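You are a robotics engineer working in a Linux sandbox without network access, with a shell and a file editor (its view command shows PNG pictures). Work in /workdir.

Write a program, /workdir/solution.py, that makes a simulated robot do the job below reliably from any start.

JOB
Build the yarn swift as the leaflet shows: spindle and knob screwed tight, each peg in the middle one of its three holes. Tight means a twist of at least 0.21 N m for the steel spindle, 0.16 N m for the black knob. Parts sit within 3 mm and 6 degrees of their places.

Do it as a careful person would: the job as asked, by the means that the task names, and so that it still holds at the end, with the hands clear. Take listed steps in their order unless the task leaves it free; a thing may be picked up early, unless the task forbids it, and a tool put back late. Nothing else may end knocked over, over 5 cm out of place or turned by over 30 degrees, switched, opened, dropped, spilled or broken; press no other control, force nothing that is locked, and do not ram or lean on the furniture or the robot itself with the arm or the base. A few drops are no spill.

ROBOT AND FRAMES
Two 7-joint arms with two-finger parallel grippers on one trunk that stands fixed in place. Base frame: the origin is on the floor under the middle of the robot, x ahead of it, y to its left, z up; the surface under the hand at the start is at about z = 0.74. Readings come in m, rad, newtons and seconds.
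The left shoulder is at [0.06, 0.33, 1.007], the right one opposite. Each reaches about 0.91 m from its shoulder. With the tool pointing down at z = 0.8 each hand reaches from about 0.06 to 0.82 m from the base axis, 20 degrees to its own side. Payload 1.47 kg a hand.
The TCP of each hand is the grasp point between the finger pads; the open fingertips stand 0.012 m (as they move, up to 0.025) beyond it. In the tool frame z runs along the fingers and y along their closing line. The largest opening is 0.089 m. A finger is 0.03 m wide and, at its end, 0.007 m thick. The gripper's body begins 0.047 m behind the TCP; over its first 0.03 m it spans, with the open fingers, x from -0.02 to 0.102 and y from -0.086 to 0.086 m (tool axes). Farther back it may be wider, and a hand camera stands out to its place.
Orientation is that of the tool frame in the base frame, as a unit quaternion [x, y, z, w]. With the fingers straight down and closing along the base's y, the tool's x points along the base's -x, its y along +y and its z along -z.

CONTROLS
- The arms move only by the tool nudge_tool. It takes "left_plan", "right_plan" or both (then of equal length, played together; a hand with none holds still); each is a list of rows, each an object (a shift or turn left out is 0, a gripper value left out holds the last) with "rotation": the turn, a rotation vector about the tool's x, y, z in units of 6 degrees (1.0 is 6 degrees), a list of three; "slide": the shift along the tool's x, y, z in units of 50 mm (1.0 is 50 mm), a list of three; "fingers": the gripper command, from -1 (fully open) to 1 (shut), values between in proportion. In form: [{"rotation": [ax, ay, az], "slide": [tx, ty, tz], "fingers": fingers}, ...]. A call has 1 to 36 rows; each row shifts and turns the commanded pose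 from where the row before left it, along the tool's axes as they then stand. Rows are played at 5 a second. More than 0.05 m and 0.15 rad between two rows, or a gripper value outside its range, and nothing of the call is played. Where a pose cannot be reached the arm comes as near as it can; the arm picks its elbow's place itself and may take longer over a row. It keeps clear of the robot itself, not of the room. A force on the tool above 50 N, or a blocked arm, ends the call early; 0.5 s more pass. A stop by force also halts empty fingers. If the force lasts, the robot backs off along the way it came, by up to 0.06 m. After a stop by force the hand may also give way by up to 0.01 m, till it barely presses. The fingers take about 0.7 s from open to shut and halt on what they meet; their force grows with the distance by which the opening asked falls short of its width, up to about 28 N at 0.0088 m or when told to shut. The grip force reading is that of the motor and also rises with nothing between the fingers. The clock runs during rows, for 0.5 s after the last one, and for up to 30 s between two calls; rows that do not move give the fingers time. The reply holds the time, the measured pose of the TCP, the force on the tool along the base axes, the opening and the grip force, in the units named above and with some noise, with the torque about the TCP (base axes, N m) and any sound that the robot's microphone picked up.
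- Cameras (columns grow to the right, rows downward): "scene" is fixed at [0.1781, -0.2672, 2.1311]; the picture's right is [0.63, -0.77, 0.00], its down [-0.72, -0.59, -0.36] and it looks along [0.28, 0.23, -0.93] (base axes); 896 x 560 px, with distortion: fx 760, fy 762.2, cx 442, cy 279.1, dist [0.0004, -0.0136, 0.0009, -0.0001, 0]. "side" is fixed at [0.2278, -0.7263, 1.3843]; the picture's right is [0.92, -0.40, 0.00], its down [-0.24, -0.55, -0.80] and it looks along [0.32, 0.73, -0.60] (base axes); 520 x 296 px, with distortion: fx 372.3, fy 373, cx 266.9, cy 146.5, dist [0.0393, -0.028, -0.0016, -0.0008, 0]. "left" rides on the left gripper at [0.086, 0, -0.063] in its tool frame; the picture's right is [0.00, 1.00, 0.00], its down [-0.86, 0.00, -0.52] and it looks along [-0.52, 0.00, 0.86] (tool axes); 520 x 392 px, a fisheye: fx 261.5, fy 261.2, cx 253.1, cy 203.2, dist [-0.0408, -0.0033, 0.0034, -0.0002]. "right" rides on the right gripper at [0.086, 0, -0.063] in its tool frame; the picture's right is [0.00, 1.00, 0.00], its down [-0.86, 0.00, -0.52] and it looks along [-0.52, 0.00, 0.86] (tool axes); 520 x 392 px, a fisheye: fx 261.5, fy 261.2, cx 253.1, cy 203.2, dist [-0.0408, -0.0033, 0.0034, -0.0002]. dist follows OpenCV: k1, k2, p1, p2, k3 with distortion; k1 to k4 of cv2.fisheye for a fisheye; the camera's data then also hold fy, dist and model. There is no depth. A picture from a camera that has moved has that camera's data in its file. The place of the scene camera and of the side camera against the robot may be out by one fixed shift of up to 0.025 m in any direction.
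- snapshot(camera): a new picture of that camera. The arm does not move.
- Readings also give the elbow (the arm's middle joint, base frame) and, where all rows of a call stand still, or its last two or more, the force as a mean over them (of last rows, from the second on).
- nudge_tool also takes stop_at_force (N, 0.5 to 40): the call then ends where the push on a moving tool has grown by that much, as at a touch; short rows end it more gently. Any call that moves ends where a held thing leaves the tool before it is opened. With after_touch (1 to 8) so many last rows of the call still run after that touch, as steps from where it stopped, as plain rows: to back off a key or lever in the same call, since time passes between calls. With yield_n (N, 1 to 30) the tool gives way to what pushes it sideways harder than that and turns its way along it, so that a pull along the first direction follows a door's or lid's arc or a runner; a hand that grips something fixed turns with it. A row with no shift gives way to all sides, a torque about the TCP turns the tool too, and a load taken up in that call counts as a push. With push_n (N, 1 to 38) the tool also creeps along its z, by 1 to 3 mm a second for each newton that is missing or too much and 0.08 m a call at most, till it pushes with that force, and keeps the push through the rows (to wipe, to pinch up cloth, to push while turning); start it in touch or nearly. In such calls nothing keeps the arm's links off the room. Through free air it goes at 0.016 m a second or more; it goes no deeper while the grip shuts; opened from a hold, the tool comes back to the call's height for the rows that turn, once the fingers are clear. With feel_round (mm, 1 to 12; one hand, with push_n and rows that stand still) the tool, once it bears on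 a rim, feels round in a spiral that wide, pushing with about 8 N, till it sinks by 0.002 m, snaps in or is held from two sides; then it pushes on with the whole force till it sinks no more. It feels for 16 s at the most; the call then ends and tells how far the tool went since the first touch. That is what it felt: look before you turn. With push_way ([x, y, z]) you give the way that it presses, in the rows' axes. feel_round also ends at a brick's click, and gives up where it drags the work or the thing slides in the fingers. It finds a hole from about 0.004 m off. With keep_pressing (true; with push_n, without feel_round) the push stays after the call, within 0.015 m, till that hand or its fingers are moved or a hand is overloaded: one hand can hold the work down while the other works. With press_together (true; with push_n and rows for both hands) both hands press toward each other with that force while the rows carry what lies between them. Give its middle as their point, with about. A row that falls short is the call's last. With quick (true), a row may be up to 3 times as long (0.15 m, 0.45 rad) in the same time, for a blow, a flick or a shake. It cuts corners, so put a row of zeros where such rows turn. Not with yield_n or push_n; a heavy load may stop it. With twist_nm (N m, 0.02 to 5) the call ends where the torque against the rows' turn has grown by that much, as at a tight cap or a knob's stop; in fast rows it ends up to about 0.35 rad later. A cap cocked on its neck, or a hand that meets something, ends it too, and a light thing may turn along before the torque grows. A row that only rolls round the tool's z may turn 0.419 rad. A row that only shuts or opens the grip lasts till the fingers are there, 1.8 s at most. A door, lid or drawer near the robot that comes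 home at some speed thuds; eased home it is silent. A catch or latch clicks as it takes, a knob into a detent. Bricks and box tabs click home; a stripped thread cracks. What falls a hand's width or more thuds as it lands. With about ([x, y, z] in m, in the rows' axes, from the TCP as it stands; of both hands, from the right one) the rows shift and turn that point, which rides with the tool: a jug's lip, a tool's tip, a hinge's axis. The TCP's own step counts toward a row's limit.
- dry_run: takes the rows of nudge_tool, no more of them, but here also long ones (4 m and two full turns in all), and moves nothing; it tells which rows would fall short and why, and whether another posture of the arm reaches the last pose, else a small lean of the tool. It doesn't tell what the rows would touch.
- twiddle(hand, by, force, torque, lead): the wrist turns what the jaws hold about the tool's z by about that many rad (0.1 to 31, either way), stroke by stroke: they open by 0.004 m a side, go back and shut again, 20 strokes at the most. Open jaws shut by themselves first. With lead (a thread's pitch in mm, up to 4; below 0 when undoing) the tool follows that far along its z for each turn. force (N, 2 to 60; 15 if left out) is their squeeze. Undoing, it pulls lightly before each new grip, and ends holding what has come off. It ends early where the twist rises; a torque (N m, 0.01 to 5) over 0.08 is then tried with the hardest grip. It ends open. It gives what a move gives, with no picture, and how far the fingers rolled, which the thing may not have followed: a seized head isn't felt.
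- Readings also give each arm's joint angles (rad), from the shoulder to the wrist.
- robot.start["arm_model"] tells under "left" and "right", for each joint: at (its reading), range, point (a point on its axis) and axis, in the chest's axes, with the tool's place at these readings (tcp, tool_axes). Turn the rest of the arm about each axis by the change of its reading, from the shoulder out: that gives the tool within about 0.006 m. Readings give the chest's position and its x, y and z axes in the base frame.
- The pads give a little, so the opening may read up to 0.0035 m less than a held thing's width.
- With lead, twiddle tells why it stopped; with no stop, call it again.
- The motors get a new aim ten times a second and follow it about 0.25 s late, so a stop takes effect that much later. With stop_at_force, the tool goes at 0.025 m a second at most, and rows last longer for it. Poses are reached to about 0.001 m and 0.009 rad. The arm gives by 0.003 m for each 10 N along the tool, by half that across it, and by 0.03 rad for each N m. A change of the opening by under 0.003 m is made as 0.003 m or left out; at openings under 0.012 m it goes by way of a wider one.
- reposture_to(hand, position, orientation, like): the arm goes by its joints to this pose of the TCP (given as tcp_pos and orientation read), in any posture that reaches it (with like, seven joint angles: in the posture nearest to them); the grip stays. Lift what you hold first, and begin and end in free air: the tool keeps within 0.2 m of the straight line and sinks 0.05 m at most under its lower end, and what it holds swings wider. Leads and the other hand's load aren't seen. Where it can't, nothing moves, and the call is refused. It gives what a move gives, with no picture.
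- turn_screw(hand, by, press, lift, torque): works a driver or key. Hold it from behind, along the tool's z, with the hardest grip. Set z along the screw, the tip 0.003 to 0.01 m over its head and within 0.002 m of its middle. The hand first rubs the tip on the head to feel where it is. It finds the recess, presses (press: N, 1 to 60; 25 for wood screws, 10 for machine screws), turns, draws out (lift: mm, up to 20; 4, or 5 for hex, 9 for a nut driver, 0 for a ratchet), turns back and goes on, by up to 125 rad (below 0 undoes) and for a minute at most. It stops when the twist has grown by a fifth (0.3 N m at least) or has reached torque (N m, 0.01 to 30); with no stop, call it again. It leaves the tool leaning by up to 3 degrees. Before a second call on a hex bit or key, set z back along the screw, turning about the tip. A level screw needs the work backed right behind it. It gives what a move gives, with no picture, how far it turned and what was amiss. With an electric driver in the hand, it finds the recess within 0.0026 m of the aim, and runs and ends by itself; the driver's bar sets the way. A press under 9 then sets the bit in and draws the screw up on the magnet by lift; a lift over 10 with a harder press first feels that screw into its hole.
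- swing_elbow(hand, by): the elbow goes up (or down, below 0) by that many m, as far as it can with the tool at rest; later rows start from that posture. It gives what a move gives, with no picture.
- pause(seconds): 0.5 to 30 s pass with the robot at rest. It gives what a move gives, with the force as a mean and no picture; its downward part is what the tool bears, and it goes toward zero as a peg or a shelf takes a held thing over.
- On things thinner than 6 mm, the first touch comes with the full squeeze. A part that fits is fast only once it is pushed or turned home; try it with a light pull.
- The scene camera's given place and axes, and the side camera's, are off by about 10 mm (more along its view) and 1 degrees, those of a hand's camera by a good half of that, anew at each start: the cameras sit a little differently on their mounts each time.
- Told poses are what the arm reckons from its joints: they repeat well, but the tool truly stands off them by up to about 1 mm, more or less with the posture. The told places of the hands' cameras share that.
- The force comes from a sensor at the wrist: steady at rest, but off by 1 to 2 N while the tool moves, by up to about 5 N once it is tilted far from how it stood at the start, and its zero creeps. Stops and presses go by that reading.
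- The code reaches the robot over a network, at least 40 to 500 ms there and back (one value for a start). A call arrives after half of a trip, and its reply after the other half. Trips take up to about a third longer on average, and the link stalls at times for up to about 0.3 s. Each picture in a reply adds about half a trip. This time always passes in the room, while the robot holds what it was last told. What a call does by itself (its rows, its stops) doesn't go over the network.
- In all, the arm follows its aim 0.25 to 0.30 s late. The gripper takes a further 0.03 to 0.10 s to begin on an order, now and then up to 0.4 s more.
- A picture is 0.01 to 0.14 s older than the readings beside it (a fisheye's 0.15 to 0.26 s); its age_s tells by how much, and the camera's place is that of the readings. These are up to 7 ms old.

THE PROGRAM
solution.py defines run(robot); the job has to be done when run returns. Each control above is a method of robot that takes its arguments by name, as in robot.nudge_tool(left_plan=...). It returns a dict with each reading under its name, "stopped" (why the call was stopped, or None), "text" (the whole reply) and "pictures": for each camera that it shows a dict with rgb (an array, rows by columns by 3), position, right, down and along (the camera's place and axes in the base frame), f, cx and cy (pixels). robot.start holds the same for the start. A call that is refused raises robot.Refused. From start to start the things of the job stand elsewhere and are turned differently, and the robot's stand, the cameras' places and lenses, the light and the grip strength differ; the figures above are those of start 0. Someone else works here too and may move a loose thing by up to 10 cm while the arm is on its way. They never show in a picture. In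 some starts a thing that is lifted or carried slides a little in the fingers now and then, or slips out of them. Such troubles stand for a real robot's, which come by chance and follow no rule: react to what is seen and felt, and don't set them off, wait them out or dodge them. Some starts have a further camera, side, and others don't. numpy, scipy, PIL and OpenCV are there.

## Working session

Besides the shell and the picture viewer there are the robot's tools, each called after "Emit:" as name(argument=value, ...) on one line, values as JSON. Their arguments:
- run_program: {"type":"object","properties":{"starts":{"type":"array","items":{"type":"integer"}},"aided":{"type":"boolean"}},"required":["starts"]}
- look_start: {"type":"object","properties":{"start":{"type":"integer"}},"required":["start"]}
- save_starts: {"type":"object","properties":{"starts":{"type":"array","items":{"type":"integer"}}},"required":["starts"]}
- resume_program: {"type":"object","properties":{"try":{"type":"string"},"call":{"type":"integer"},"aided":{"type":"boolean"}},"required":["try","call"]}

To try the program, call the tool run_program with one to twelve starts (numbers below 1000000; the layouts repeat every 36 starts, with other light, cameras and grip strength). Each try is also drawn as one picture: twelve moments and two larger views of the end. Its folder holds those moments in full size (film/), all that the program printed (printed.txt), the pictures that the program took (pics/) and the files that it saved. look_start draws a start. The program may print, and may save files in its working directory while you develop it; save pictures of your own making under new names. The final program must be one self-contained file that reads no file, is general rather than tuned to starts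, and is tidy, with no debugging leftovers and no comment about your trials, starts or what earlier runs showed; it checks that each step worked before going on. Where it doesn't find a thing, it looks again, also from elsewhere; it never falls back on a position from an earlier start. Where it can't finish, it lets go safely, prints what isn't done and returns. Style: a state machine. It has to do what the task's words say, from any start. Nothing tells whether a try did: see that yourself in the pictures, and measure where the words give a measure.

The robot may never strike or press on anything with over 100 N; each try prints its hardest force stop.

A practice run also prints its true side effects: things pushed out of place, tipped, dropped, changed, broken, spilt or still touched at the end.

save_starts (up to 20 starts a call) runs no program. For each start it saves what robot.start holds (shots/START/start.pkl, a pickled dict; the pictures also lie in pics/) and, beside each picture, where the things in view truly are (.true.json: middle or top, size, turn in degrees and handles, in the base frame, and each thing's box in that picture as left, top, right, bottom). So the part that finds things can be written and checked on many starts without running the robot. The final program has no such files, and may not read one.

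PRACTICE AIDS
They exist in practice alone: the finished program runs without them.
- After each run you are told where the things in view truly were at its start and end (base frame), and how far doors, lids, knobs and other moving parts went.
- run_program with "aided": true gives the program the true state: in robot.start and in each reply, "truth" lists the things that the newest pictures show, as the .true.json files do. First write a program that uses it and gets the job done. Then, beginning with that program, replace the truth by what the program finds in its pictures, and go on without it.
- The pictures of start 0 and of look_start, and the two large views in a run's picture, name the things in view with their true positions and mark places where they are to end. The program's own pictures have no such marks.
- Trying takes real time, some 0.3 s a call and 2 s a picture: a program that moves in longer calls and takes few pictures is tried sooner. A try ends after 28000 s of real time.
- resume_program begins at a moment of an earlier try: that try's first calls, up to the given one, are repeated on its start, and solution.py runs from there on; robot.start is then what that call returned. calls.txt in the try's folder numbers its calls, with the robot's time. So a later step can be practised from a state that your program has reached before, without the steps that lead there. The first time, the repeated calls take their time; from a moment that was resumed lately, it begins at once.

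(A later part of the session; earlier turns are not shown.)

```bash
cd /workdir; cat src/g_machine.py
```

```text
# ---------------------------------------------------------------------------------------------
# The state machine
# ---------------------------------------------------------------------------------------------

class State(Enum):
    SURVEY = auto()
    NEXT_STEP = auto()
    CLEAR_WAY = auto()
    TURN_ARMS = auto()
    FETCH = auto()
    HAND_OVER = auto()
    MOUNT = auto()
    SCREW = auto()
    PRESS = auto()
    CHECK = auto()
    TIGHTEN = auto()
    INSPECT = auto()
    RECOVER = auto()
    SEARCH = auto()
    SET_DOWN = auto()
    GIVE_UP = auto()
    DONE = auto()


PEG_STATION = 115 * DEG
PEG_SLACK = 3.5 * MM
MOST_MISHAPS, MOST_STATES = 12, 100


class Builder(Hands):
    """Each state is the method of its name, which gives the next state."""

    def __init__(self, robot):
        super().__init__(robot)
        self.step = STEPS[0]
        self.transfer = self.fitter = None
        self.turning = 0.0
        self.mishaps, self.states = Counter(), Counter()
        self.interrupted = State.SURVEY
        self.trouble_spot = None

    def run(self, state=State.SURVEY):
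        while state is not State.DONE:
            self.states[self.step] += 1
            if self.states[self.step] > MOST_STATES:
                state = State.GIVE_UP
            mark(self, state)  #DEV
            try:
                state = getattr(self, f"on_{state.name.lower()}")()
            except Mishap as mishap:
                print(f"{self.step.name}: {mishap}")
                note("MISHAP", mishap)  #DEV
                self.mishaps[self.step] += 1
                self.failures[self.attempt] += 1
                if state not in (State.RECOVER, State.SEARCH):
                    self.interrupted, self.trouble_spot = state, self.spot_of(mishap)
                state = State.RECOVER if self.mishaps[self.step] <= MOST_MISHAPS else State.GIVE_UP

    def on_survey(self):
        rig, self.scene = self.rig, Scene()
        for hand in HANDS:
            rig.reposture(hand, self.parking(hand))
        views, bars = self.survey(), []
        for kind in BARS:
            bars += [part(kind, guess) for guess in candidates(kind, np.eye(4), views, bars, WHOLE_TABLE, TABLE, 1)]
        rig.mounts = calibrate(views, bars, rig.mounts)
        self.scene.loose = [body for body in bars if judge(body, views, bars)]
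        if not self.find_all(views):
            return State.GIVE_UP
        self.scene.lay_out(views)
        return State.NEXT_STEP

    def further_views(self):
        """Yields more and more views, each lot with the place it is of: the block, the whole table, then its parts from close by."""
        scene = self.scene
        if self.loads:
            self.on_set_down()
        if "block" in scene.fixtures and {"peg", "spindle"} & set(scene.missing([])):
            place = scene.fixtures["block"].middle + 0.04 * UP
            yield self.look_at(place, 2), place
        self.park_both()
        yield self.survey(), self.trouble_spot
        for x, y in itertools.product((0.62, 0.4), (-0.25, 0.0, 0.25)):
            place = np.array([x, y, TABLE + 0.04])
            yield self.look_at(place, 2), place

    def find_all(self, views):
        """Takes stock, and looks from elsewhere as long as something is missing. True if the step can go on."""
        for more, place in itertools.chain([([], self.trouble_spot)], self.further_views()):
            views += more
            missing = self.scene.take_stock(views, list(self.carried().values()), place)
            note("missing", missing)  #DEV
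            if not missing:
                return True
        print("Not found: " + ", ".join(missing))
        at_hand = self.step.kind not in missing or any(body.kind == self.step.kind for body in self.scene.loose)
        return at_hand and not {"swift", "block"} & set(missing)

    def peg_hand(self):
        return "left" if self.scene.fixtures["block"].place[1] > self.scene.swift.centre[1] else "right"

    def peg_turn(self, step):
        """How far the arms must turn, clockwise where it is far, to bring a peg's hole to its station."""
        swift = self.scene.swift
        angle = SIDE[self.peg_hand()] * PEG_STATION - bearing(swift.seat(step)[:3, 3] - swift.centre)
        return wrap(angle + 135 * DEG) - 135 * DEG

    def arms_offset(self):
        """How far the arms must turn to stand to the feet as in the leaflet."""
        yaws = self.scene.swift.yaws
        return wrap(yaws["beech foot"] + STEP["beech arm"].angle - yaws["beech arm"] + 60 * DEG, np.pi) - 60 * DEG

    def on_next_step(self):
        scene, swift = self.scene, self.scene.swift
        for step in swift.fitted:
            if step.torque and step not in swift.tight:
                self.step = step
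                if swift.fitted[step] > PITCH:
                    return State.SCREW
                self.turning = wrap(self.arms_offset(), np.pi / 2) if step.kind == "knob" else 0.0
                return State.TURN_ARMS if abs(self.turning) > 6 * DEG else State.TIGHTEN
        for step, gap in swift.fitted.items():
            if step.kind == "peg" and gap > PEG_SLACK and self.mishaps[step] < 4:
                self.step, self.turning = step, self.peg_turn(step)
                return State.TURN_ARMS if abs(self.turning) > 20 * DEG else State.PRESS
        pending = swift.pending()
        if not pending:
            self.turning = self.arms_offset()
            return State.TURN_ARMS if abs(self.turning) > 3 * DEG else State.INSPECT
        if any(map(scene.adopt, pending if pending[0].kind == "peg" else pending[:1])):
            return State.NEXT_STEP
        self.step = pending[0]
        if self.step.kind == "peg":
            self.step = max(pending, key=self.peg_turn)
            self.turning = self.peg_turn(self.step)
            if abs(self.turning) > 20 * DEG:
                return State.TURN_ARMS
        return State.CLEAR_WAY if scene.in_the_way(swift, self.step) else State.FETCH

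    def free_spots(self, planner, body, for_both):
        """Yields poses on free spots for each of the part's attitudes, the usual one first."""
        room = FEET_ROOM if body.kind in ("spacer", "spindle", "beech arm", "walnut foot") else ARMS_ROOM
        for attitude in ATTITUDES[body.kind]:
            yield planner.free_spots(body, attitude, self.scene.area, self.scene.swift.centre, room + 0.012, for_both)

    def plan_aside(self, body, for_both=False):
        """A transfer that lays the part on a free spot, as near as can be to its usual attitude."""
        planner, grips = self.planner(targets=[body]), GRIPS[body.kind] + LEANING_GRIPS.get(body.kind, [])
        transfers = (planner.carry(body, grips, np.eye(4), spots) for spots in self.free_spots(planner, body, for_both))
        return next(filter(None, transfers), None)

    def lay_aside(self, body, transfer):
        self.pick(body, transfer.take)
        self.scene.loose.append(self.put_down(transfer.give, np.eye(4)))

    def on_clear_way(self):
        for body in sorted(self.scene.in_the_way(self.scene.swift, self.step), key=lambda body: body.shape.radius):
            if transfer := self.plan_aside(body):
                note("aside", body.kind, transfer.take.hand, transfer.cost, transfer.give.variant[:2, 3])  #DEV
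                self.lay_aside(body, transfer)
                return State.NEXT_STEP
        raise Mishap("the parts in the way cannot be moved")

    def mounting(self):
        """The pose at which the step's part is let go or begins to turn, and what the hand must be able to do there."""
        step = self.step
        options = {"rise": step.entry - step.home + 0.03}
        if step.torque:
            options["sequel"] = lambda tool: [tool @ turn(z=angle) for angle in np.arange(0.5, 4.1, 0.5)]
        return moved(self.scene.swift.seat(step), step.drive * UP * bool(step.torque)), options

    def plan_fetch(self, body):
        planner, (seat, options) = self.planner(targets=[body]), self.mounting()
        grips = [grip for grip in GRIPS[body.kind] if grip.mounts]
        hands = [self.peg_hand()] if body.kind == "peg" else HANDS
        return (planner.carry(body, grips, seat, symmetries(body.kind), hands, **options)
                or planner.hand_over(body, grips, seat, symmetries(body.kind), hands, **options))

    def on_fetch(self):
        """Takes up the step's part. Where no grip suits, it is laid out anew, or else a neighbour of it."""
        bodies = self.scene.parts_for(self.step)
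        if not bodies:
            raise Mishap(f"the {self.step.kind} is missing")
        for body in bodies + self.scene.neighbours(bodies[0]):
            if transfer := body in bodies and self.plan_fetch(body):
                note("plan", transfer.take.hand, transfer.give.hand, transfer.take.cost, transfer.take.grip.cost, transfer.give.cost, transfer.take.opening * 1000)  #DEV
                self.transfer = transfer
                self.pick(body, transfer.take)
                return State.HAND_OVER if transfer.receiver else State.MOUNT
            if transfer := self.plan_aside(body, for_both=True):
                note("regrasp", body.kind, transfer.take.hand, transfer.cost, transfer.take.grip.cost, transfer.give.variant[:2, 3])  #DEV
                self.lay_aside(body, transfer)
                return State.NEXT_STEP
        raise Mishap(f"there is no way to grip the {self.step.kind}", bodies[0].middle)

    def on_hand_over(self):
        self.hand_over(self.transfer)
        return State.MOUNT

    def on_mount(self):
        step, swift, (hand,) = self.step, self.scene.swift, self.loads
        self.fitter, (seat, options) = hand, self.mounting()
        give = self.planner(hand).stance(hand, self.loads[hand].grip, seat, symmetries(step.kind), False, **options)
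        if give is None:
            raise Mishap("the hand cannot take it to its place")
        if step is STEPS[0]:
            self.put_down(give, seat)
            swift.add(step)
        elif step.kind == "peg":
            self.hold_arm(OTHER[hand])
            self.let_in(hand, step, give.variant)
            del self.loads[hand]
            swift.add(step, step.drive)
            return State.PRESS
        else:
            self.let_in(hand, step, give.variant)
            swift.add(step, step.drive)
            if step.torque:
                return State.SCREW
            self.release(hand, give.opening)
        return State.CHECK

    def on_screw(self):
        step, swift = self.step, self.scene.swift
        if not self.loads:
            stance = self.planner(targets=[step.name]).hold(
                HANDS, GRIPS[step.kind][:1], swift.bodies()[step.name].pose, symmetries(step.kind), **self.mounting()[1])
            if stance is None:
                raise Mishap(f"there is no way to reach the {step.kind}")
            self.park(OTHER[stance.hand])
            part_pose = self.reach_swift(stance, step.name)
            self.shut(stance.hand, stance.grip.width)
            self.take_up(stance, swift.bodies()[step.name], part_pose)
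        (self.fitter, load), = self.loads.items()
        self.screw_in(self.fitter, step)
        self.release(self.fitter, load.grip.width + 0.022)
        return State.CHECK

    def on_press(self):
        step, swift = self.step, self.scene.swift
        hand = self.fitter = self.peg_hand()
        if not self.anchors:
            self.park(hand)
            self.hold_arm(OTHER[hand])
            stance = self.planner(hand, [step.name]).hold([hand], GRIPS["peg"][:1], swift.bodies()[step.name].pose, symmetries("peg"))
            if stance is None:
                raise Mishap("there is no way to reach the peg")
            self.reach_swift(stance, step.name)
        swift.add(step, self.press(hand, swift.seat(step)))
        self.release(hand, 0.04, 0.09 * UP)
        self.release(OTHER[hand])
        if swift.fitted[step] > PEG_SLACK:
            raise Mishap("it does not go home")
        return State.CHECK

    def hold_arm(self, hand):
        """Grips the far end of the arm that takes the peg, so that it cannot tip."""
        swift, step = self.scene.swift, self.step
        arm = swift.bodies()[step.on].pose
        stance = self.planner(hand, ROTOR).hold([hand], ARM_HOLDS, arm, [turn(z=step.angle + np.pi)])
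        if stance is None:
            raise Mishap("there is no way to hold the arm")
        self.hold_swift(stance, step.on)

    def on_check(self):
        view = self.rig.look(self.fitter)
        self.sight_swift([view])
        self.confirm(self.step, [view])
        self.failures.clear()
        return State.NEXT_STEP

    def confirm(self, step, views):
        """Makes sure that a fitted part is at its place."""
        swift = self.scene.swift
        body = swift.bodies()[step.name]
        match = fit(body, views, self.scene.bodies(but=[step.name]), (0.7, 0.7, 3, 0, 0, 0), reaches=(5, 4, 3, 3))
        truth_note(self.rig, body)  #DEV
        note("check", step.name, (match.body.place - body.place) * 1000, match.share, match.count, match.shown)  #DEV
        if match.refuted or (match and step.kind in BARS and (match.body.place - body.place)[2] > 5 * MM):
            del swift.fitted[step]
            raise Mishap(f"the {step.name} is not at its place")

    def plan_tightening(self):
        """A stance that holds a foot, the foot's name, and a stance of the other hand that turns the screw."""
        step, swift, arms, holds, best = self.step, self.scene.swift, self.rig.arms, [], (np.inf,)
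        bodies, grips = swift.bodies(), COLLAR_HOLDS if step.kind == "spindle" else GRIPS["knob"][:1]
        for name in FEET:
            planner = self.planner(targets=[name])
            holds += [(holder, name) for hand, grip, end in itertools.product(HANDS, FOOT_HOLDS, symmetries(name))
                      if (holder := planner.stance(hand, grip, bodies[name].pose, [end]))]
        for holder, name in sorted(holds, key=lambda hold: hold[0].cost):
            if holder.cost + 2.0 > best[0]:
                break
            holding = Body("gripper", gripper(holder.opening), holder.tool(bodies[name].pose))
            beside = cKDTree(arms[holder.hand].span(holding.pose))
            hand = OTHER[holder.hand]
            worker = self.planner(targets=[step.name], extra=[holding]).hold(
                [hand], grips, bodies[step.name].pose, symmetries(step.kind),
                sequel=lambda tool: arc(tool, swift.centre, -TIGHTENING_STROKE, 0.27),
                penalty=lambda tool: 30 * max(0.28 - beside.query(arms[hand].span(tool))[0].min(), 0))
            if worker and holder.cost + worker.cost < best[0]:
                best = holder.cost + worker.cost, holder, name, worker
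        if len(best) == 1:
            raise Mishap("there is no way to hold the feet")
        note("tighten plan", best[0], len(holds))  #DEV
        return best[1:]

    def on_tighten(self):
        holder, foot, worker = self.plan_tightening()
        self.park(worker.hand)
        self.hold_swift(holder, foot)
        twist = self.tighten(worker, self.step)
        self.scene.swift.locate([self.rig.look(worker.hand)], self.scene.around_swift())
        self.park(worker.hand)
        self.release(holder.hand)
        if twist < self.step.torque:
            raise Mishap("it does not get tight")
        print(f"{self.step.name}: tightened with {twist:.2f} N m")
        self.scene.swift.add(self.step)
        self.scene.swift.tight.add(self.step)
        return State.NEXT_STEP

    def on_turn_arms(self):
        swift, planner = self.scene.swift, self.planner(targets=ROTOR)
        bodies = swift.bodies()
        for angle in self.turning * np.array([1, 0.5, 0.25]):
            stances = {name: planner.hold(HANDS, ARM_HOLDS, bodies[name].pose, symmetries(name),
                                          sequel=lambda tool: arc(tool, swift.centre, angle, 0.15)) for name in ARMS}
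            if name := min(filter(stances.get, stances), key=lambda name: stances[name].cost, default=None):
                break
        else:
            raise Mishap("there is no way to turn the arms")
        stance = stances[name]
        note("turn", name, stance.hand, stance.cost, np.degrees(angle))  #DEV
        self.park(OTHER[stance.hand])
        yaw = swift.yaws[name]
        self.hold_swift(stance, name)
        angle += yaw - swift.yaws[name]
        self.turn_about(stance.hand, swift.centre, angle, 0.08)
        note("turned", self.rig.force(stance.hand))  #DEV
        swift.spin(ARMS, angle)
        self.release(stance.hand)
        self.sight_swift([self.rig.look(stance.hand)])
        return State.NEXT_STEP

    def on_inspect(self):
        views = self.look_at(self.scene.swift.centre + 0.1 * UP, 2)
        self.sight_swift(views)
        for step in STEPS[-5:]:
            self.confirm(step, views)
        self.park_both()
        self.report()
        return State.DONE

    def park_both(self, but=()):
        for hand in sorted(set(HANDS) - set(but), key=lambda hand: -self.rig.pose(hand)[2, 3]):
            self.park(hand)

    def free_hands(self):
        """Lifts a load out of the work, then lets go of whatever else is held."""
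        for hand in sorted(set(HANDS) - self.parked, key=lambda hand: hand not in self.loads):
            self.back_off(hand)

    def spot_of(self, mishap):
        busy = list(self.loads) or set(HANDS) - self.parked or HANDS
        x, y, _ = np.mean([self.rig.pose(hand)[:3, 3] for hand in busy], 0) if mishap.place is None else mishap.place
        return np.array([x, y, TABLE + 0.04])

    def on_recover(self):
        self.free_hands()
        self.park_both(but=self.loads)
        return State.SURVEY if self.interrupted is State.SURVEY else State.SEARCH

    def on_search(self):
        swift, views = self.scene.swift, self.look_at(self.trouble_spot, 2 if self.loads else 3)
        if not self.find_all(views):
            return State.GIVE_UP
        if self.step in swift.fitted and self.interrupted in (State.MOUNT, State.SCREW, State.PRESS, State.CHECK):
            self.confirm(self.step, nearest(views, swift.bodies()[self.step.name].middle, 3))
        if not self.loads:
            if not swift.fitted:
                self.scene.swift = self.scene.choose_site()
            return State.NEXT_STEP
        if self.interrupted not in (State.HAND_OVER, State.MOUNT, State.SCREW) or self.mishaps[self.step] % 3 == 0:
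            return State.SET_DOWN
        return State.HAND_OVER if self.interrupted is State.HAND_OVER else State.MOUNT

    def on_set_down(self):
        """Lays the load on a free spot: as it usually lies if the hand can, else as it is held."""
        (hand, load), = self.loads.items()
        body, planner = self.carried()[hand], self.planner(hand)
        grip = Grip(inverse(load.body.pose), load.grip.width, 0.0, False)
        as_held = planner.free_spots(body, pose(body.pose[:3, :3]), self.scene.area, self.scene.swift.centre, ARMS_ROOM, True)
        for spots in itertools.chain(self.free_spots(planner, body, True), [as_held]):
            if stance := planner.stance(hand, grip, np.eye(4), spots, False):
                self.scene.loose.append(self.put_down(stance, np.eye(4)))
                return State.NEXT_STEP
        raise Mishap(f"there is no room to lay the {body.kind} down")

    def on_give_up(self):
        for action in (self.free_hands, lambda: self.loads and self.on_set_down(), self.park_both):
            try:
                action()
            except Mishap as mishap:
                print(f"while letting go: {mishap}")
        self.report()
        return State.DONE

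    def report(self):
        swift = self.scene.swift or Swift(None, 0.0)
        undone = [f"{step.name} not fitted" for step in swift.pending()]
        undone += [f"{step.name} not tight" for step in swift.fitted if step.torque and step not in swift.tight]
        undone += [f"{step.name} not home" for step, gap in swift.fitted.items() if gap > PEG_SLACK]
        undone += ["the finished swift not found again"] * swift.lost
        print("Not done: " + "; ".join(undone) if undone else "The swift is built.")


def run(robot):
    Builder(robot).run()
```

```bash
cd /workdir; cat dev/build.py; python3 dev/build.py dev; python3 -c "
import ast,sys
ast.parse(open('solution.py').read()); print('ok')"; wc solution.py
```

```text
"""build.py final | dev [extra.py] | resume RUN CALL [extra.py]"""
import sys,glob,re,pickle,zlib,base64
src=''.join(open(f).read() for f in sorted(glob.glob('/workdir/src/[a-z]_*.py')))
mode=sys.argv[1]
if mode=='final': out=''.join(l for l in src.splitlines(True) if not l.rstrip().endswith('#DEV'))
else:
    out=src+open('/workdir/dev/devtail.py').read(); rest=sys.argv[2:]
    if mode=='resume':
        start,log,marks=pickle.load(open(f'/workdir/runs/{rest[0]}/log.pkl','rb'))
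        n,state,blob=[m for m in marks if m[0]==int(rest[1])][0]
        first={k:start[k] for k in ('arm_model','chest axes','chest position')}; first['pictures']={h:{k:v for k,v in start['pictures'][h].items() if k!='rgb'} for h in ('left','right')}
        out+='\nDEV["resume"]=%r\n'%base64.b64encode(zlib.compress(pickle.dumps((first,state,blob)))); rest=rest[2:]; calls=open(f'/workdir/runs/{sys.argv[2]}/calls.txt').read().splitlines(); print('resume at',n,state,'-> call',n+len(calls)-len(log))
    for f in rest: out+='\n'+open(f).read()
open('/workdir/solution.py','w').write(out); compile(out,'solution.py','exec'); print(len(out.splitlines()),'lines')
2675 lines
ok
  2675  15540 133429 solution.py
```

```bash
cd /workdir; cat src/e_scene.py
```

```text
# ---------------------------------------------------------------------------------------------
# The job and the table
# ---------------------------------------------------------------------------------------------

@dataclass(frozen=True)
class Step:
    """One part of the leaflet.

    home: the height of its underside when it is fitted; entry: that height where it first meets what
    takes it; drive: how much of the way is screwed or pressed; on: the part that takes it; along: the
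    bar from which its angle is taken; torque: the twist at which it is tight.
    """
    name: str
    kind: str
    home: float
    entry: float
    on: str = None
    along: str = "beech foot"
    angle: float = 0.0
    radius: float = 0.0
    drive: float = 0.0
    torque: float = 0.0


STEPS = [
    Step("beech foot", "beech foot", 0.0, 0.0),
    Step("walnut foot", "walnut foot", 0.0, 26 * MM, "beech foot", angle=90 * DEG),
    Step("spindle", "spindle", 5 * MM, 26 * MM, "walnut foot", drive=7 * MM, torque=0.21),
    Step("spacer", "spacer", 42 * MM, 113 * MM, "spindle"),
    Step("lower ring", "ring", 68 * MM, 113 * MM, "spindle"),
    Step("beech arm", "beech arm", 76 * MM, 113 * MM, "spindle", angle=45 * DEG),
    Step("walnut arm", "walnut arm", 76 * MM, 104 * MM, "spindle", "beech arm", 90 * DEG),
    Step("upper ring", "ring", 94 * MM, 113 * MM, "spindle"),
    Step("knob", "knob", 103 * MM, 113 * MM, "spindle", drive=8 * MM, torque=0.16),
    *(Step(f"peg {k + 1}", "peg", 79 * MM, 94 * MM, BARS[k % 2], BARS[k % 2], k // 2 * np.pi, PEG_RADIUS, 15 * MM)
      for k in range(4)),
]
STEP = {step.name: step for step in STEPS}
FEET_ROOM, ARMS_ROOM = 0.125, 0.19
SEARCH_ORDER = (*BARS, "block", "peg", "leaflet", "spacer", "ring", "knob", "spindle")


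class Swift:
    """The swift as far as it is built: its centre, each bar's yaw, and how far each part is from home."""

    def __init__(self, centre, yaw):
        self.centre, self.yaws, self.fitted, self.tight = centre, {"beech foot": yaw}, {}, set()
        self.lost = False

    def pending(self):
        return [step for step in STEPS if step not in self.fitted]

    def seat(self, step):
        yaw = self.yaws.get(step.kind, self.yaws.get(step.along, 0.0) + step.angle)
        return shift(*self.centre) @ turn(z=yaw) @ shift(step.radius, 0, step.home)

    def add(self, step, gap=0.0):
        if step.kind in BARS:
            self.yaws[step.kind] = bearing(self.seat(step)[:3, 0])
        self.fitted[step] = gap

    def bodies(self):
        return {step.name: part(step.kind, moved(self.seat(step), gap * UP)) for step, gap in self.fitted.items()}

    def spin(self, kinds, angle):
        for kind in set(kinds) & set(self.yaws):
            self.yaws[kind] += angle

    def likeliest_spin(self, kinds, views):
        """The turn of these bars at which the views show most of their wood."""
        angles, bodies = np.arange(-90, 90, 2) * DEG, self.bodies()
        covers = [bodies[kind] for kind in ARMS if kind in bodies and kind not in kinds]
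        merit = -np.abs(angles)
        for body, view in itertools.product([bodies[kind] for kind in kinds], views):
            skin = body.skin()
            top = skin[skin[:, 2] > skin[:, 2].max() - MM][::2]
            points = np.array([apply(turned_about(np.eye(4), self.centre, angle), top) for angle in angles])
            pixels = view.pixels(points)
            wood = sample(view.materials[body.shape.material] * view.open, pixels) * view.shows(pixels)
            for cover in covers:
                wood *= np.isinf(cover.cast(view.eye, unit(points - view.eye).reshape(-1, 3))).reshape(wood.shape)
            merit += wood.sum(1)
        return angles[merit.argmax()]

    def fit_cross(self, kinds, views, others):
        """The best fit of the arms or of the feet, which may have spun and shifted since they were seen."""
        def attempt(angle, reaches):
            first, *riders = [bodies[kind].at(turned_about(bodies[kind].pose, self.centre, angle)) for kind in kinds]
            return fit(first, views, others, LYING, reaches=(*reaches, 8, 5, 3, 3), riders=riders)

        bodies = self.bodies()
        others = others + [bodies[name] for name in bodies if name not in kinds]
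        match = attempt(0.0, ())
        if match.share > 0.7:
            return match
        spin = self.likeliest_spin(kinds, views)
        return max(match, attempt(spin, ()), attempt(spin, (22, 14)), key=lambda m: m.share)

    def locate(self, views, others):
        """Refits the swift to the views. True if they bear it out."""
        before, matches = (self.centre, dict(self.yaws)), []
        for kinds in filter(None, ([kind for kind in cross if STEP[kind] in self.fitted] for cross in (ARMS, FEET))):
            matches.append(match := self.fit_cross(kinds, views, others))
            note("cross", kinds[0], match.share, match.count, match.shown)  #DEV
            if match.share > 0.3 and match.count >= 12:
                self.spin(kinds, wrap(bearing(match.body.pose[:3, 0]) - self.yaws[kinds[0]]))
            if good := list(filter(None, matches)):
                self.centre = np.r_[np.average([m.body.place[:2] for m in good], 0, [m.count for m in good]), TABLE]
        if not any(matches) or any(match.refuted for match in matches):
            self.centre, self.yaws = before
            return False
        for kind in (kind for kind in BARS if STEP[kind] in self.fitted):
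            bodies = self.bodies()
            if match := fit(bodies[kind], views, others + list(bodies.values()), (1, 1, 0, 0, 0, 1.5), reaches=(5, 3, 3)):
                self.yaws[kind] = bearing(match.body.pose[:3, 0])
        return True

    def search(self, views, others):
        """Looks for the swift around its last place; True if it is found."""
        close, before = nearest(views, self.centre, 4), self.centre
        if self.locate(close, others):
            return True
        top = STEP["beech arm" if STEP["beech arm"] in self.fitted else "beech foot"]
        for guess in candidates(top.kind, np.eye(4), views, others, around(before, 0.32), TABLE + top.home, 4):
            self.centre = guess[:3, 3] - top.home * UP
            if self.locate(nearest(views, self.centre, 4), others):
                return True
        self.centre = before
        return False

    def recover(self, views, others):
        """Finds the lost swift again, if need be without the bar that was fitted last."""
        self.lost = not self.search(views, others)
        last = list(self.fitted)[-1]
        if self.lost and last.kind in BARS:
            gap = self.fitted.pop(last)
            if self.fitted and not self.search(views, others):
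                self.fitted[last] = gap
            else:
                self.lost = False


class Scene:
    """All that is known to be on the table."""

    def __init__(self):
        self.loose, self.socketed, self.fixtures = [], {}, {}
        self.clutter = np.zeros((0, 3))
        self.area = self.swift = None

    def around_swift(self):
        return self.loose + list(self.fixtures.values())

    def bodies(self, but=()):
        """Everything but the given loose parts and the fitted parts of the given names."""
        built = self.swift.bodies() if self.swift else {}
        return [body for body in self.around_swift() if body not in but] + [built[name] for name in built if name not in but]

    def move(self, body, new_pose):
        """Gives a thing a new pose; the pegs go with their block."""
        body.pose = new_pose
        for peg, socket in self.socketed.items():
            peg.pose = self.fixtures["block"].pose @ shift(*socket)

    def remove(self, body):
        """Forgets a loose part, or the block with the pegs in it."""
        if body.kind == "block":
            del self.fixtures["block"]
            for peg in list(self.socketed):
                self.remove(peg)
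        else:
            self.loose.remove(body)
            self.socketed.pop(body, None)

    def avoid(self, body):
        """Keeps the place of this body free from now on."""
        self.clutter = np.vstack([self.clutter, body.skin()])

    def missing(self, carried):
        """The kinds of thing whose place is not known, one entry for each."""
        wanted = Counter(["block", "leaflet"] + [step.kind for step in (self.swift.pending() if self.swift else STEPS)])
        wanted -= Counter(body.kind for body in self.around_swift() + carried)
        return ["swift"] * bool(self.swift and self.swift.lost) + sorted(wanted.elements(), key=SEARCH_ORDER.index)

    def take_stock(self, views, carried, place):
        """Brings the scene up to date with the views. Gives the kinds that are still missing.

        place: where a part may have fallen, or None.
        """
        if self.swift and self.swift.lost:
            self.swift.recover(views, self.around_swift())
        for body in [body for body in self.around_swift() if body.kind != "leaflet"]:
            if body in self.around_swift():
                self.verify(body, nearest(views, body.middle, 4, 0.45))
        for kind in self.missing(carried):
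            if kind != "swift":
                self.find(kind, views, place)
        return self.missing(carried)

    def verify(self, body, views):
        """Refits a thing, or forgets it if it is gone."""
        match = fit(body, views, self.bodies(), STANDING if body in self.socketed else LYING, reaches=(5, 4, 3, 3))
        if match.refuted:
            note("gone", body.kind, match.share, match.shown)  #DEV
            self.remove(body)
        elif match and body not in self.socketed:
            self.move(body, match.body.pose)

    def find(self, kind, views, place):
        """Searches for one missing thing and adds it to the scene."""
        known, block = self.bodies(), self.fixtures.get("block")
        if kind in ("block", "leaflet"):
            if found := (search_block if kind == "block" else search_leaflet)(views, known):
                self.fixtures[kind] = found
            return
        if kind == "peg" and block:
            sockets = [socket for socket in PEG_SOCKETS if socket not in self.socketed.values()]
            pegs = [part(kind, block.pose @ shift(*socket)) for socket in sockets]
            shares = [fit(peg, nearest(views, peg.middle, 5), known, STANDING, reaches=(4, 3)).share for peg in pegs]
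            if max(shares, default=0) > 0.35:
                self.loose.append(pegs[np.argmax(shares)])
                self.socketed[self.loose[-1]] = sockets[np.argmax(shares)]
                return
        found = (kind == "spindle" and block and search_spindle_at(block, views, known)
                 or search(kind, ATTITUDES[kind][:1], views, known))
        if place is not None and not (found and found.share > 0.85):
            rivals = [found, self.search_seats(kind, views, known), search(kind, ATTITUDES[kind][1:], views, known)]
            found, fallen = best_of(rivals, []), search_fallen(kind, views, known, place)
            note("rivals", [r and (np.round(r.body.middle * 1000), round(np.degrees(lean(r.body.pose))), round(r.share, 2), r.count) for r in rivals + [fallen]])  #DEV
            if fallen and not (found and found.share > 0.88 * fallen.share):
                found = fallen
        note("find", kind, found and found.body.middle * 1000, found and np.degrees(lean(found.body.pose)), found and found.share)  #DEV
        if found:
            self.loose.append(found.body)

    def search_seats(self, kind, views, known):
        """The best match for a part that has come to rest at, or over, its seat in the swift, or None."""
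        steps = [step for step in self.swift.pending()[:4] if step.kind == kind] if self.swift else []
        notch = SHAPES[kind].middle[2] if kind in BARS else 0.0
        guesses = [part(kind, moved(self.swift.seat(step), height * UP))
                   for step in steps for height in {0.0, notch, step.drive, step.entry - step.home}]
        return best_of([fit(guess, nearest(views, guess.middle, 4), known, (1, 1, 2, 2, 2, 3)) for guess in guesses], self.loose)

    def distance(self, body, place):
        """How near the part comes to the upright line through a place."""
        return norm((body.skin() - place)[:, :2]).min()

    def parts_for(self, step):
        """The loose parts that suit a step: those out of their sockets first, then the nearest."""
        return sorted((body for body in self.loose if body.kind == step.kind),
                      key=lambda body: (body in self.socketed, self.distance(body, self.swift.centre)))

    def neighbours(self, body):
        """The parts that lie close beside one, the closest first."""
        gaps = {other: -overlap(body, other) for other in self.loose if other is not body and other not in self.socketed}
        return sorted((other for other in gaps if gaps[other] < 0.025), key=gaps.get)

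    def adopt(self, step):
        """Takes a loose part for fitted if it lies at the step's seat, or has only to be driven home. True if there is one."""
        for body in self.parts_for(step):
            seat = part(step.kind, self.swift.seat(step))
            gap = np.clip((body.middle - seat.middle)[2], 0, step.drive)
            if seat.distance(body.skin() - gap * UP).max() < 3 * MM:
                self.remove(body)
                self.swift.add(step, gap)
                return True
        return False

    def in_the_way(self, swift, step):
        """The loose parts that must be moved before this step."""
        if STEPS.index(step) > STEPS.index(STEP["beech arm"]):
            return []
        room = ARMS_ROOM if step.kind == "beech arm" else FEET_ROOM
        seat = part("beech foot", swift.seat(STEPS[0]))
        return [body for body in self.loose if body.kind not in (step.kind, "peg") and
                (overlap(seat, body) > -0.03 if body.kind == "walnut foot" else self.distance(body, swift.centre) < room)]

    def lay_out(self, views):
        """Notes what else stands on the table, and chooses the site.

        The table is taken to reach as far as the parts lie, and on the left as far as anything stands.
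        """
        self.clutter = search_clutter(views, self.bodies())
        points = np.vstack([body.skin()[:, :2] for body in self.loose + [self.fixtures["block"]]])
        self.area = np.array([points.min(0) + [0.0, 0.015], points.max(0)])
        self.area[1, 1] = self.clutter[:, 1].max(initial=self.area[1, 1])
        self.swift = self.choose_site()
        note("site", self.swift.centre, np.degrees(self.swift.yaws["beech foot"]))  #DEV

    def choose_site(self):
        """The swift at a place that both hands reach well and that takes the least clearing."""
        foot = next(body for body in self.loose if body.kind == "beech foot")
        grid = np.mgrid[0.42:0.621:0.01, -0.16:0.161:0.01, TABLE:TABLE + 0.5].reshape(3, -1).T
        places = np.vstack([grid, foot.place])

        def distances(points):
            return cKDTree(points[:, :2]).query(places[:, :2])[0]

        costs = norm((places[:, :2] - [0.52, -0.02]) / [0.10, 0.13]) ** 2 + np.r_[np.ones(len(grid)), 0]
        costs[-1] += 100 * ((places[-1] < grid.min(0)) | (places[-1] > grid.max(0)))[:2].any()
        costs += 30 * np.maximum(self.area[0] + 0.1 - places[:, :2], 0).sum(1)
        for body in self.fixtures.values():
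            costs += 100 * np.maximum((0.15 if body.kind == "block" else 0.24) - distances(body.skin()), 0)
        rings = []
        for body in self.loose:
            away = distances(body.skin())
            if body.kind == "peg":
                costs += 100 * np.maximum(0.20 - away, 0) + 10 * np.maximum(0.23 - away, 0)
            elif body.kind == "ring":
                rings.append(away)
            elif not body.kind.endswith("foot"):
                room = ARMS_ROOM if body.kind in ("walnut arm", "knob") else FEET_ROOM
                costs += (away < room + 0.004) * (1.5 if body.kind in BARS else 1.0)
            elif body is not foot:
                costs[:-1] += 1.2 * (away[:-1] < 0.07)
        costs += (np.sort(rings, 0) < np.array([[FEET_ROOM], [ARMS_ROOM]]) + 0.004).sum(0)
        if costs.argmin() == len(grid):
            return Swift(foot.place.copy(), bearing(foot.pose[:3, 0]))
        sites = [Swift(places[costs.argmin()], yaw * DEG) for yaw in (70, 160, 55, 145, 85, 175, 40, 130, 100, 10, 25, 115)]
        return min(sites, key=lambda swift: len(self.in_the_way(swift, STEPS[0])))
```

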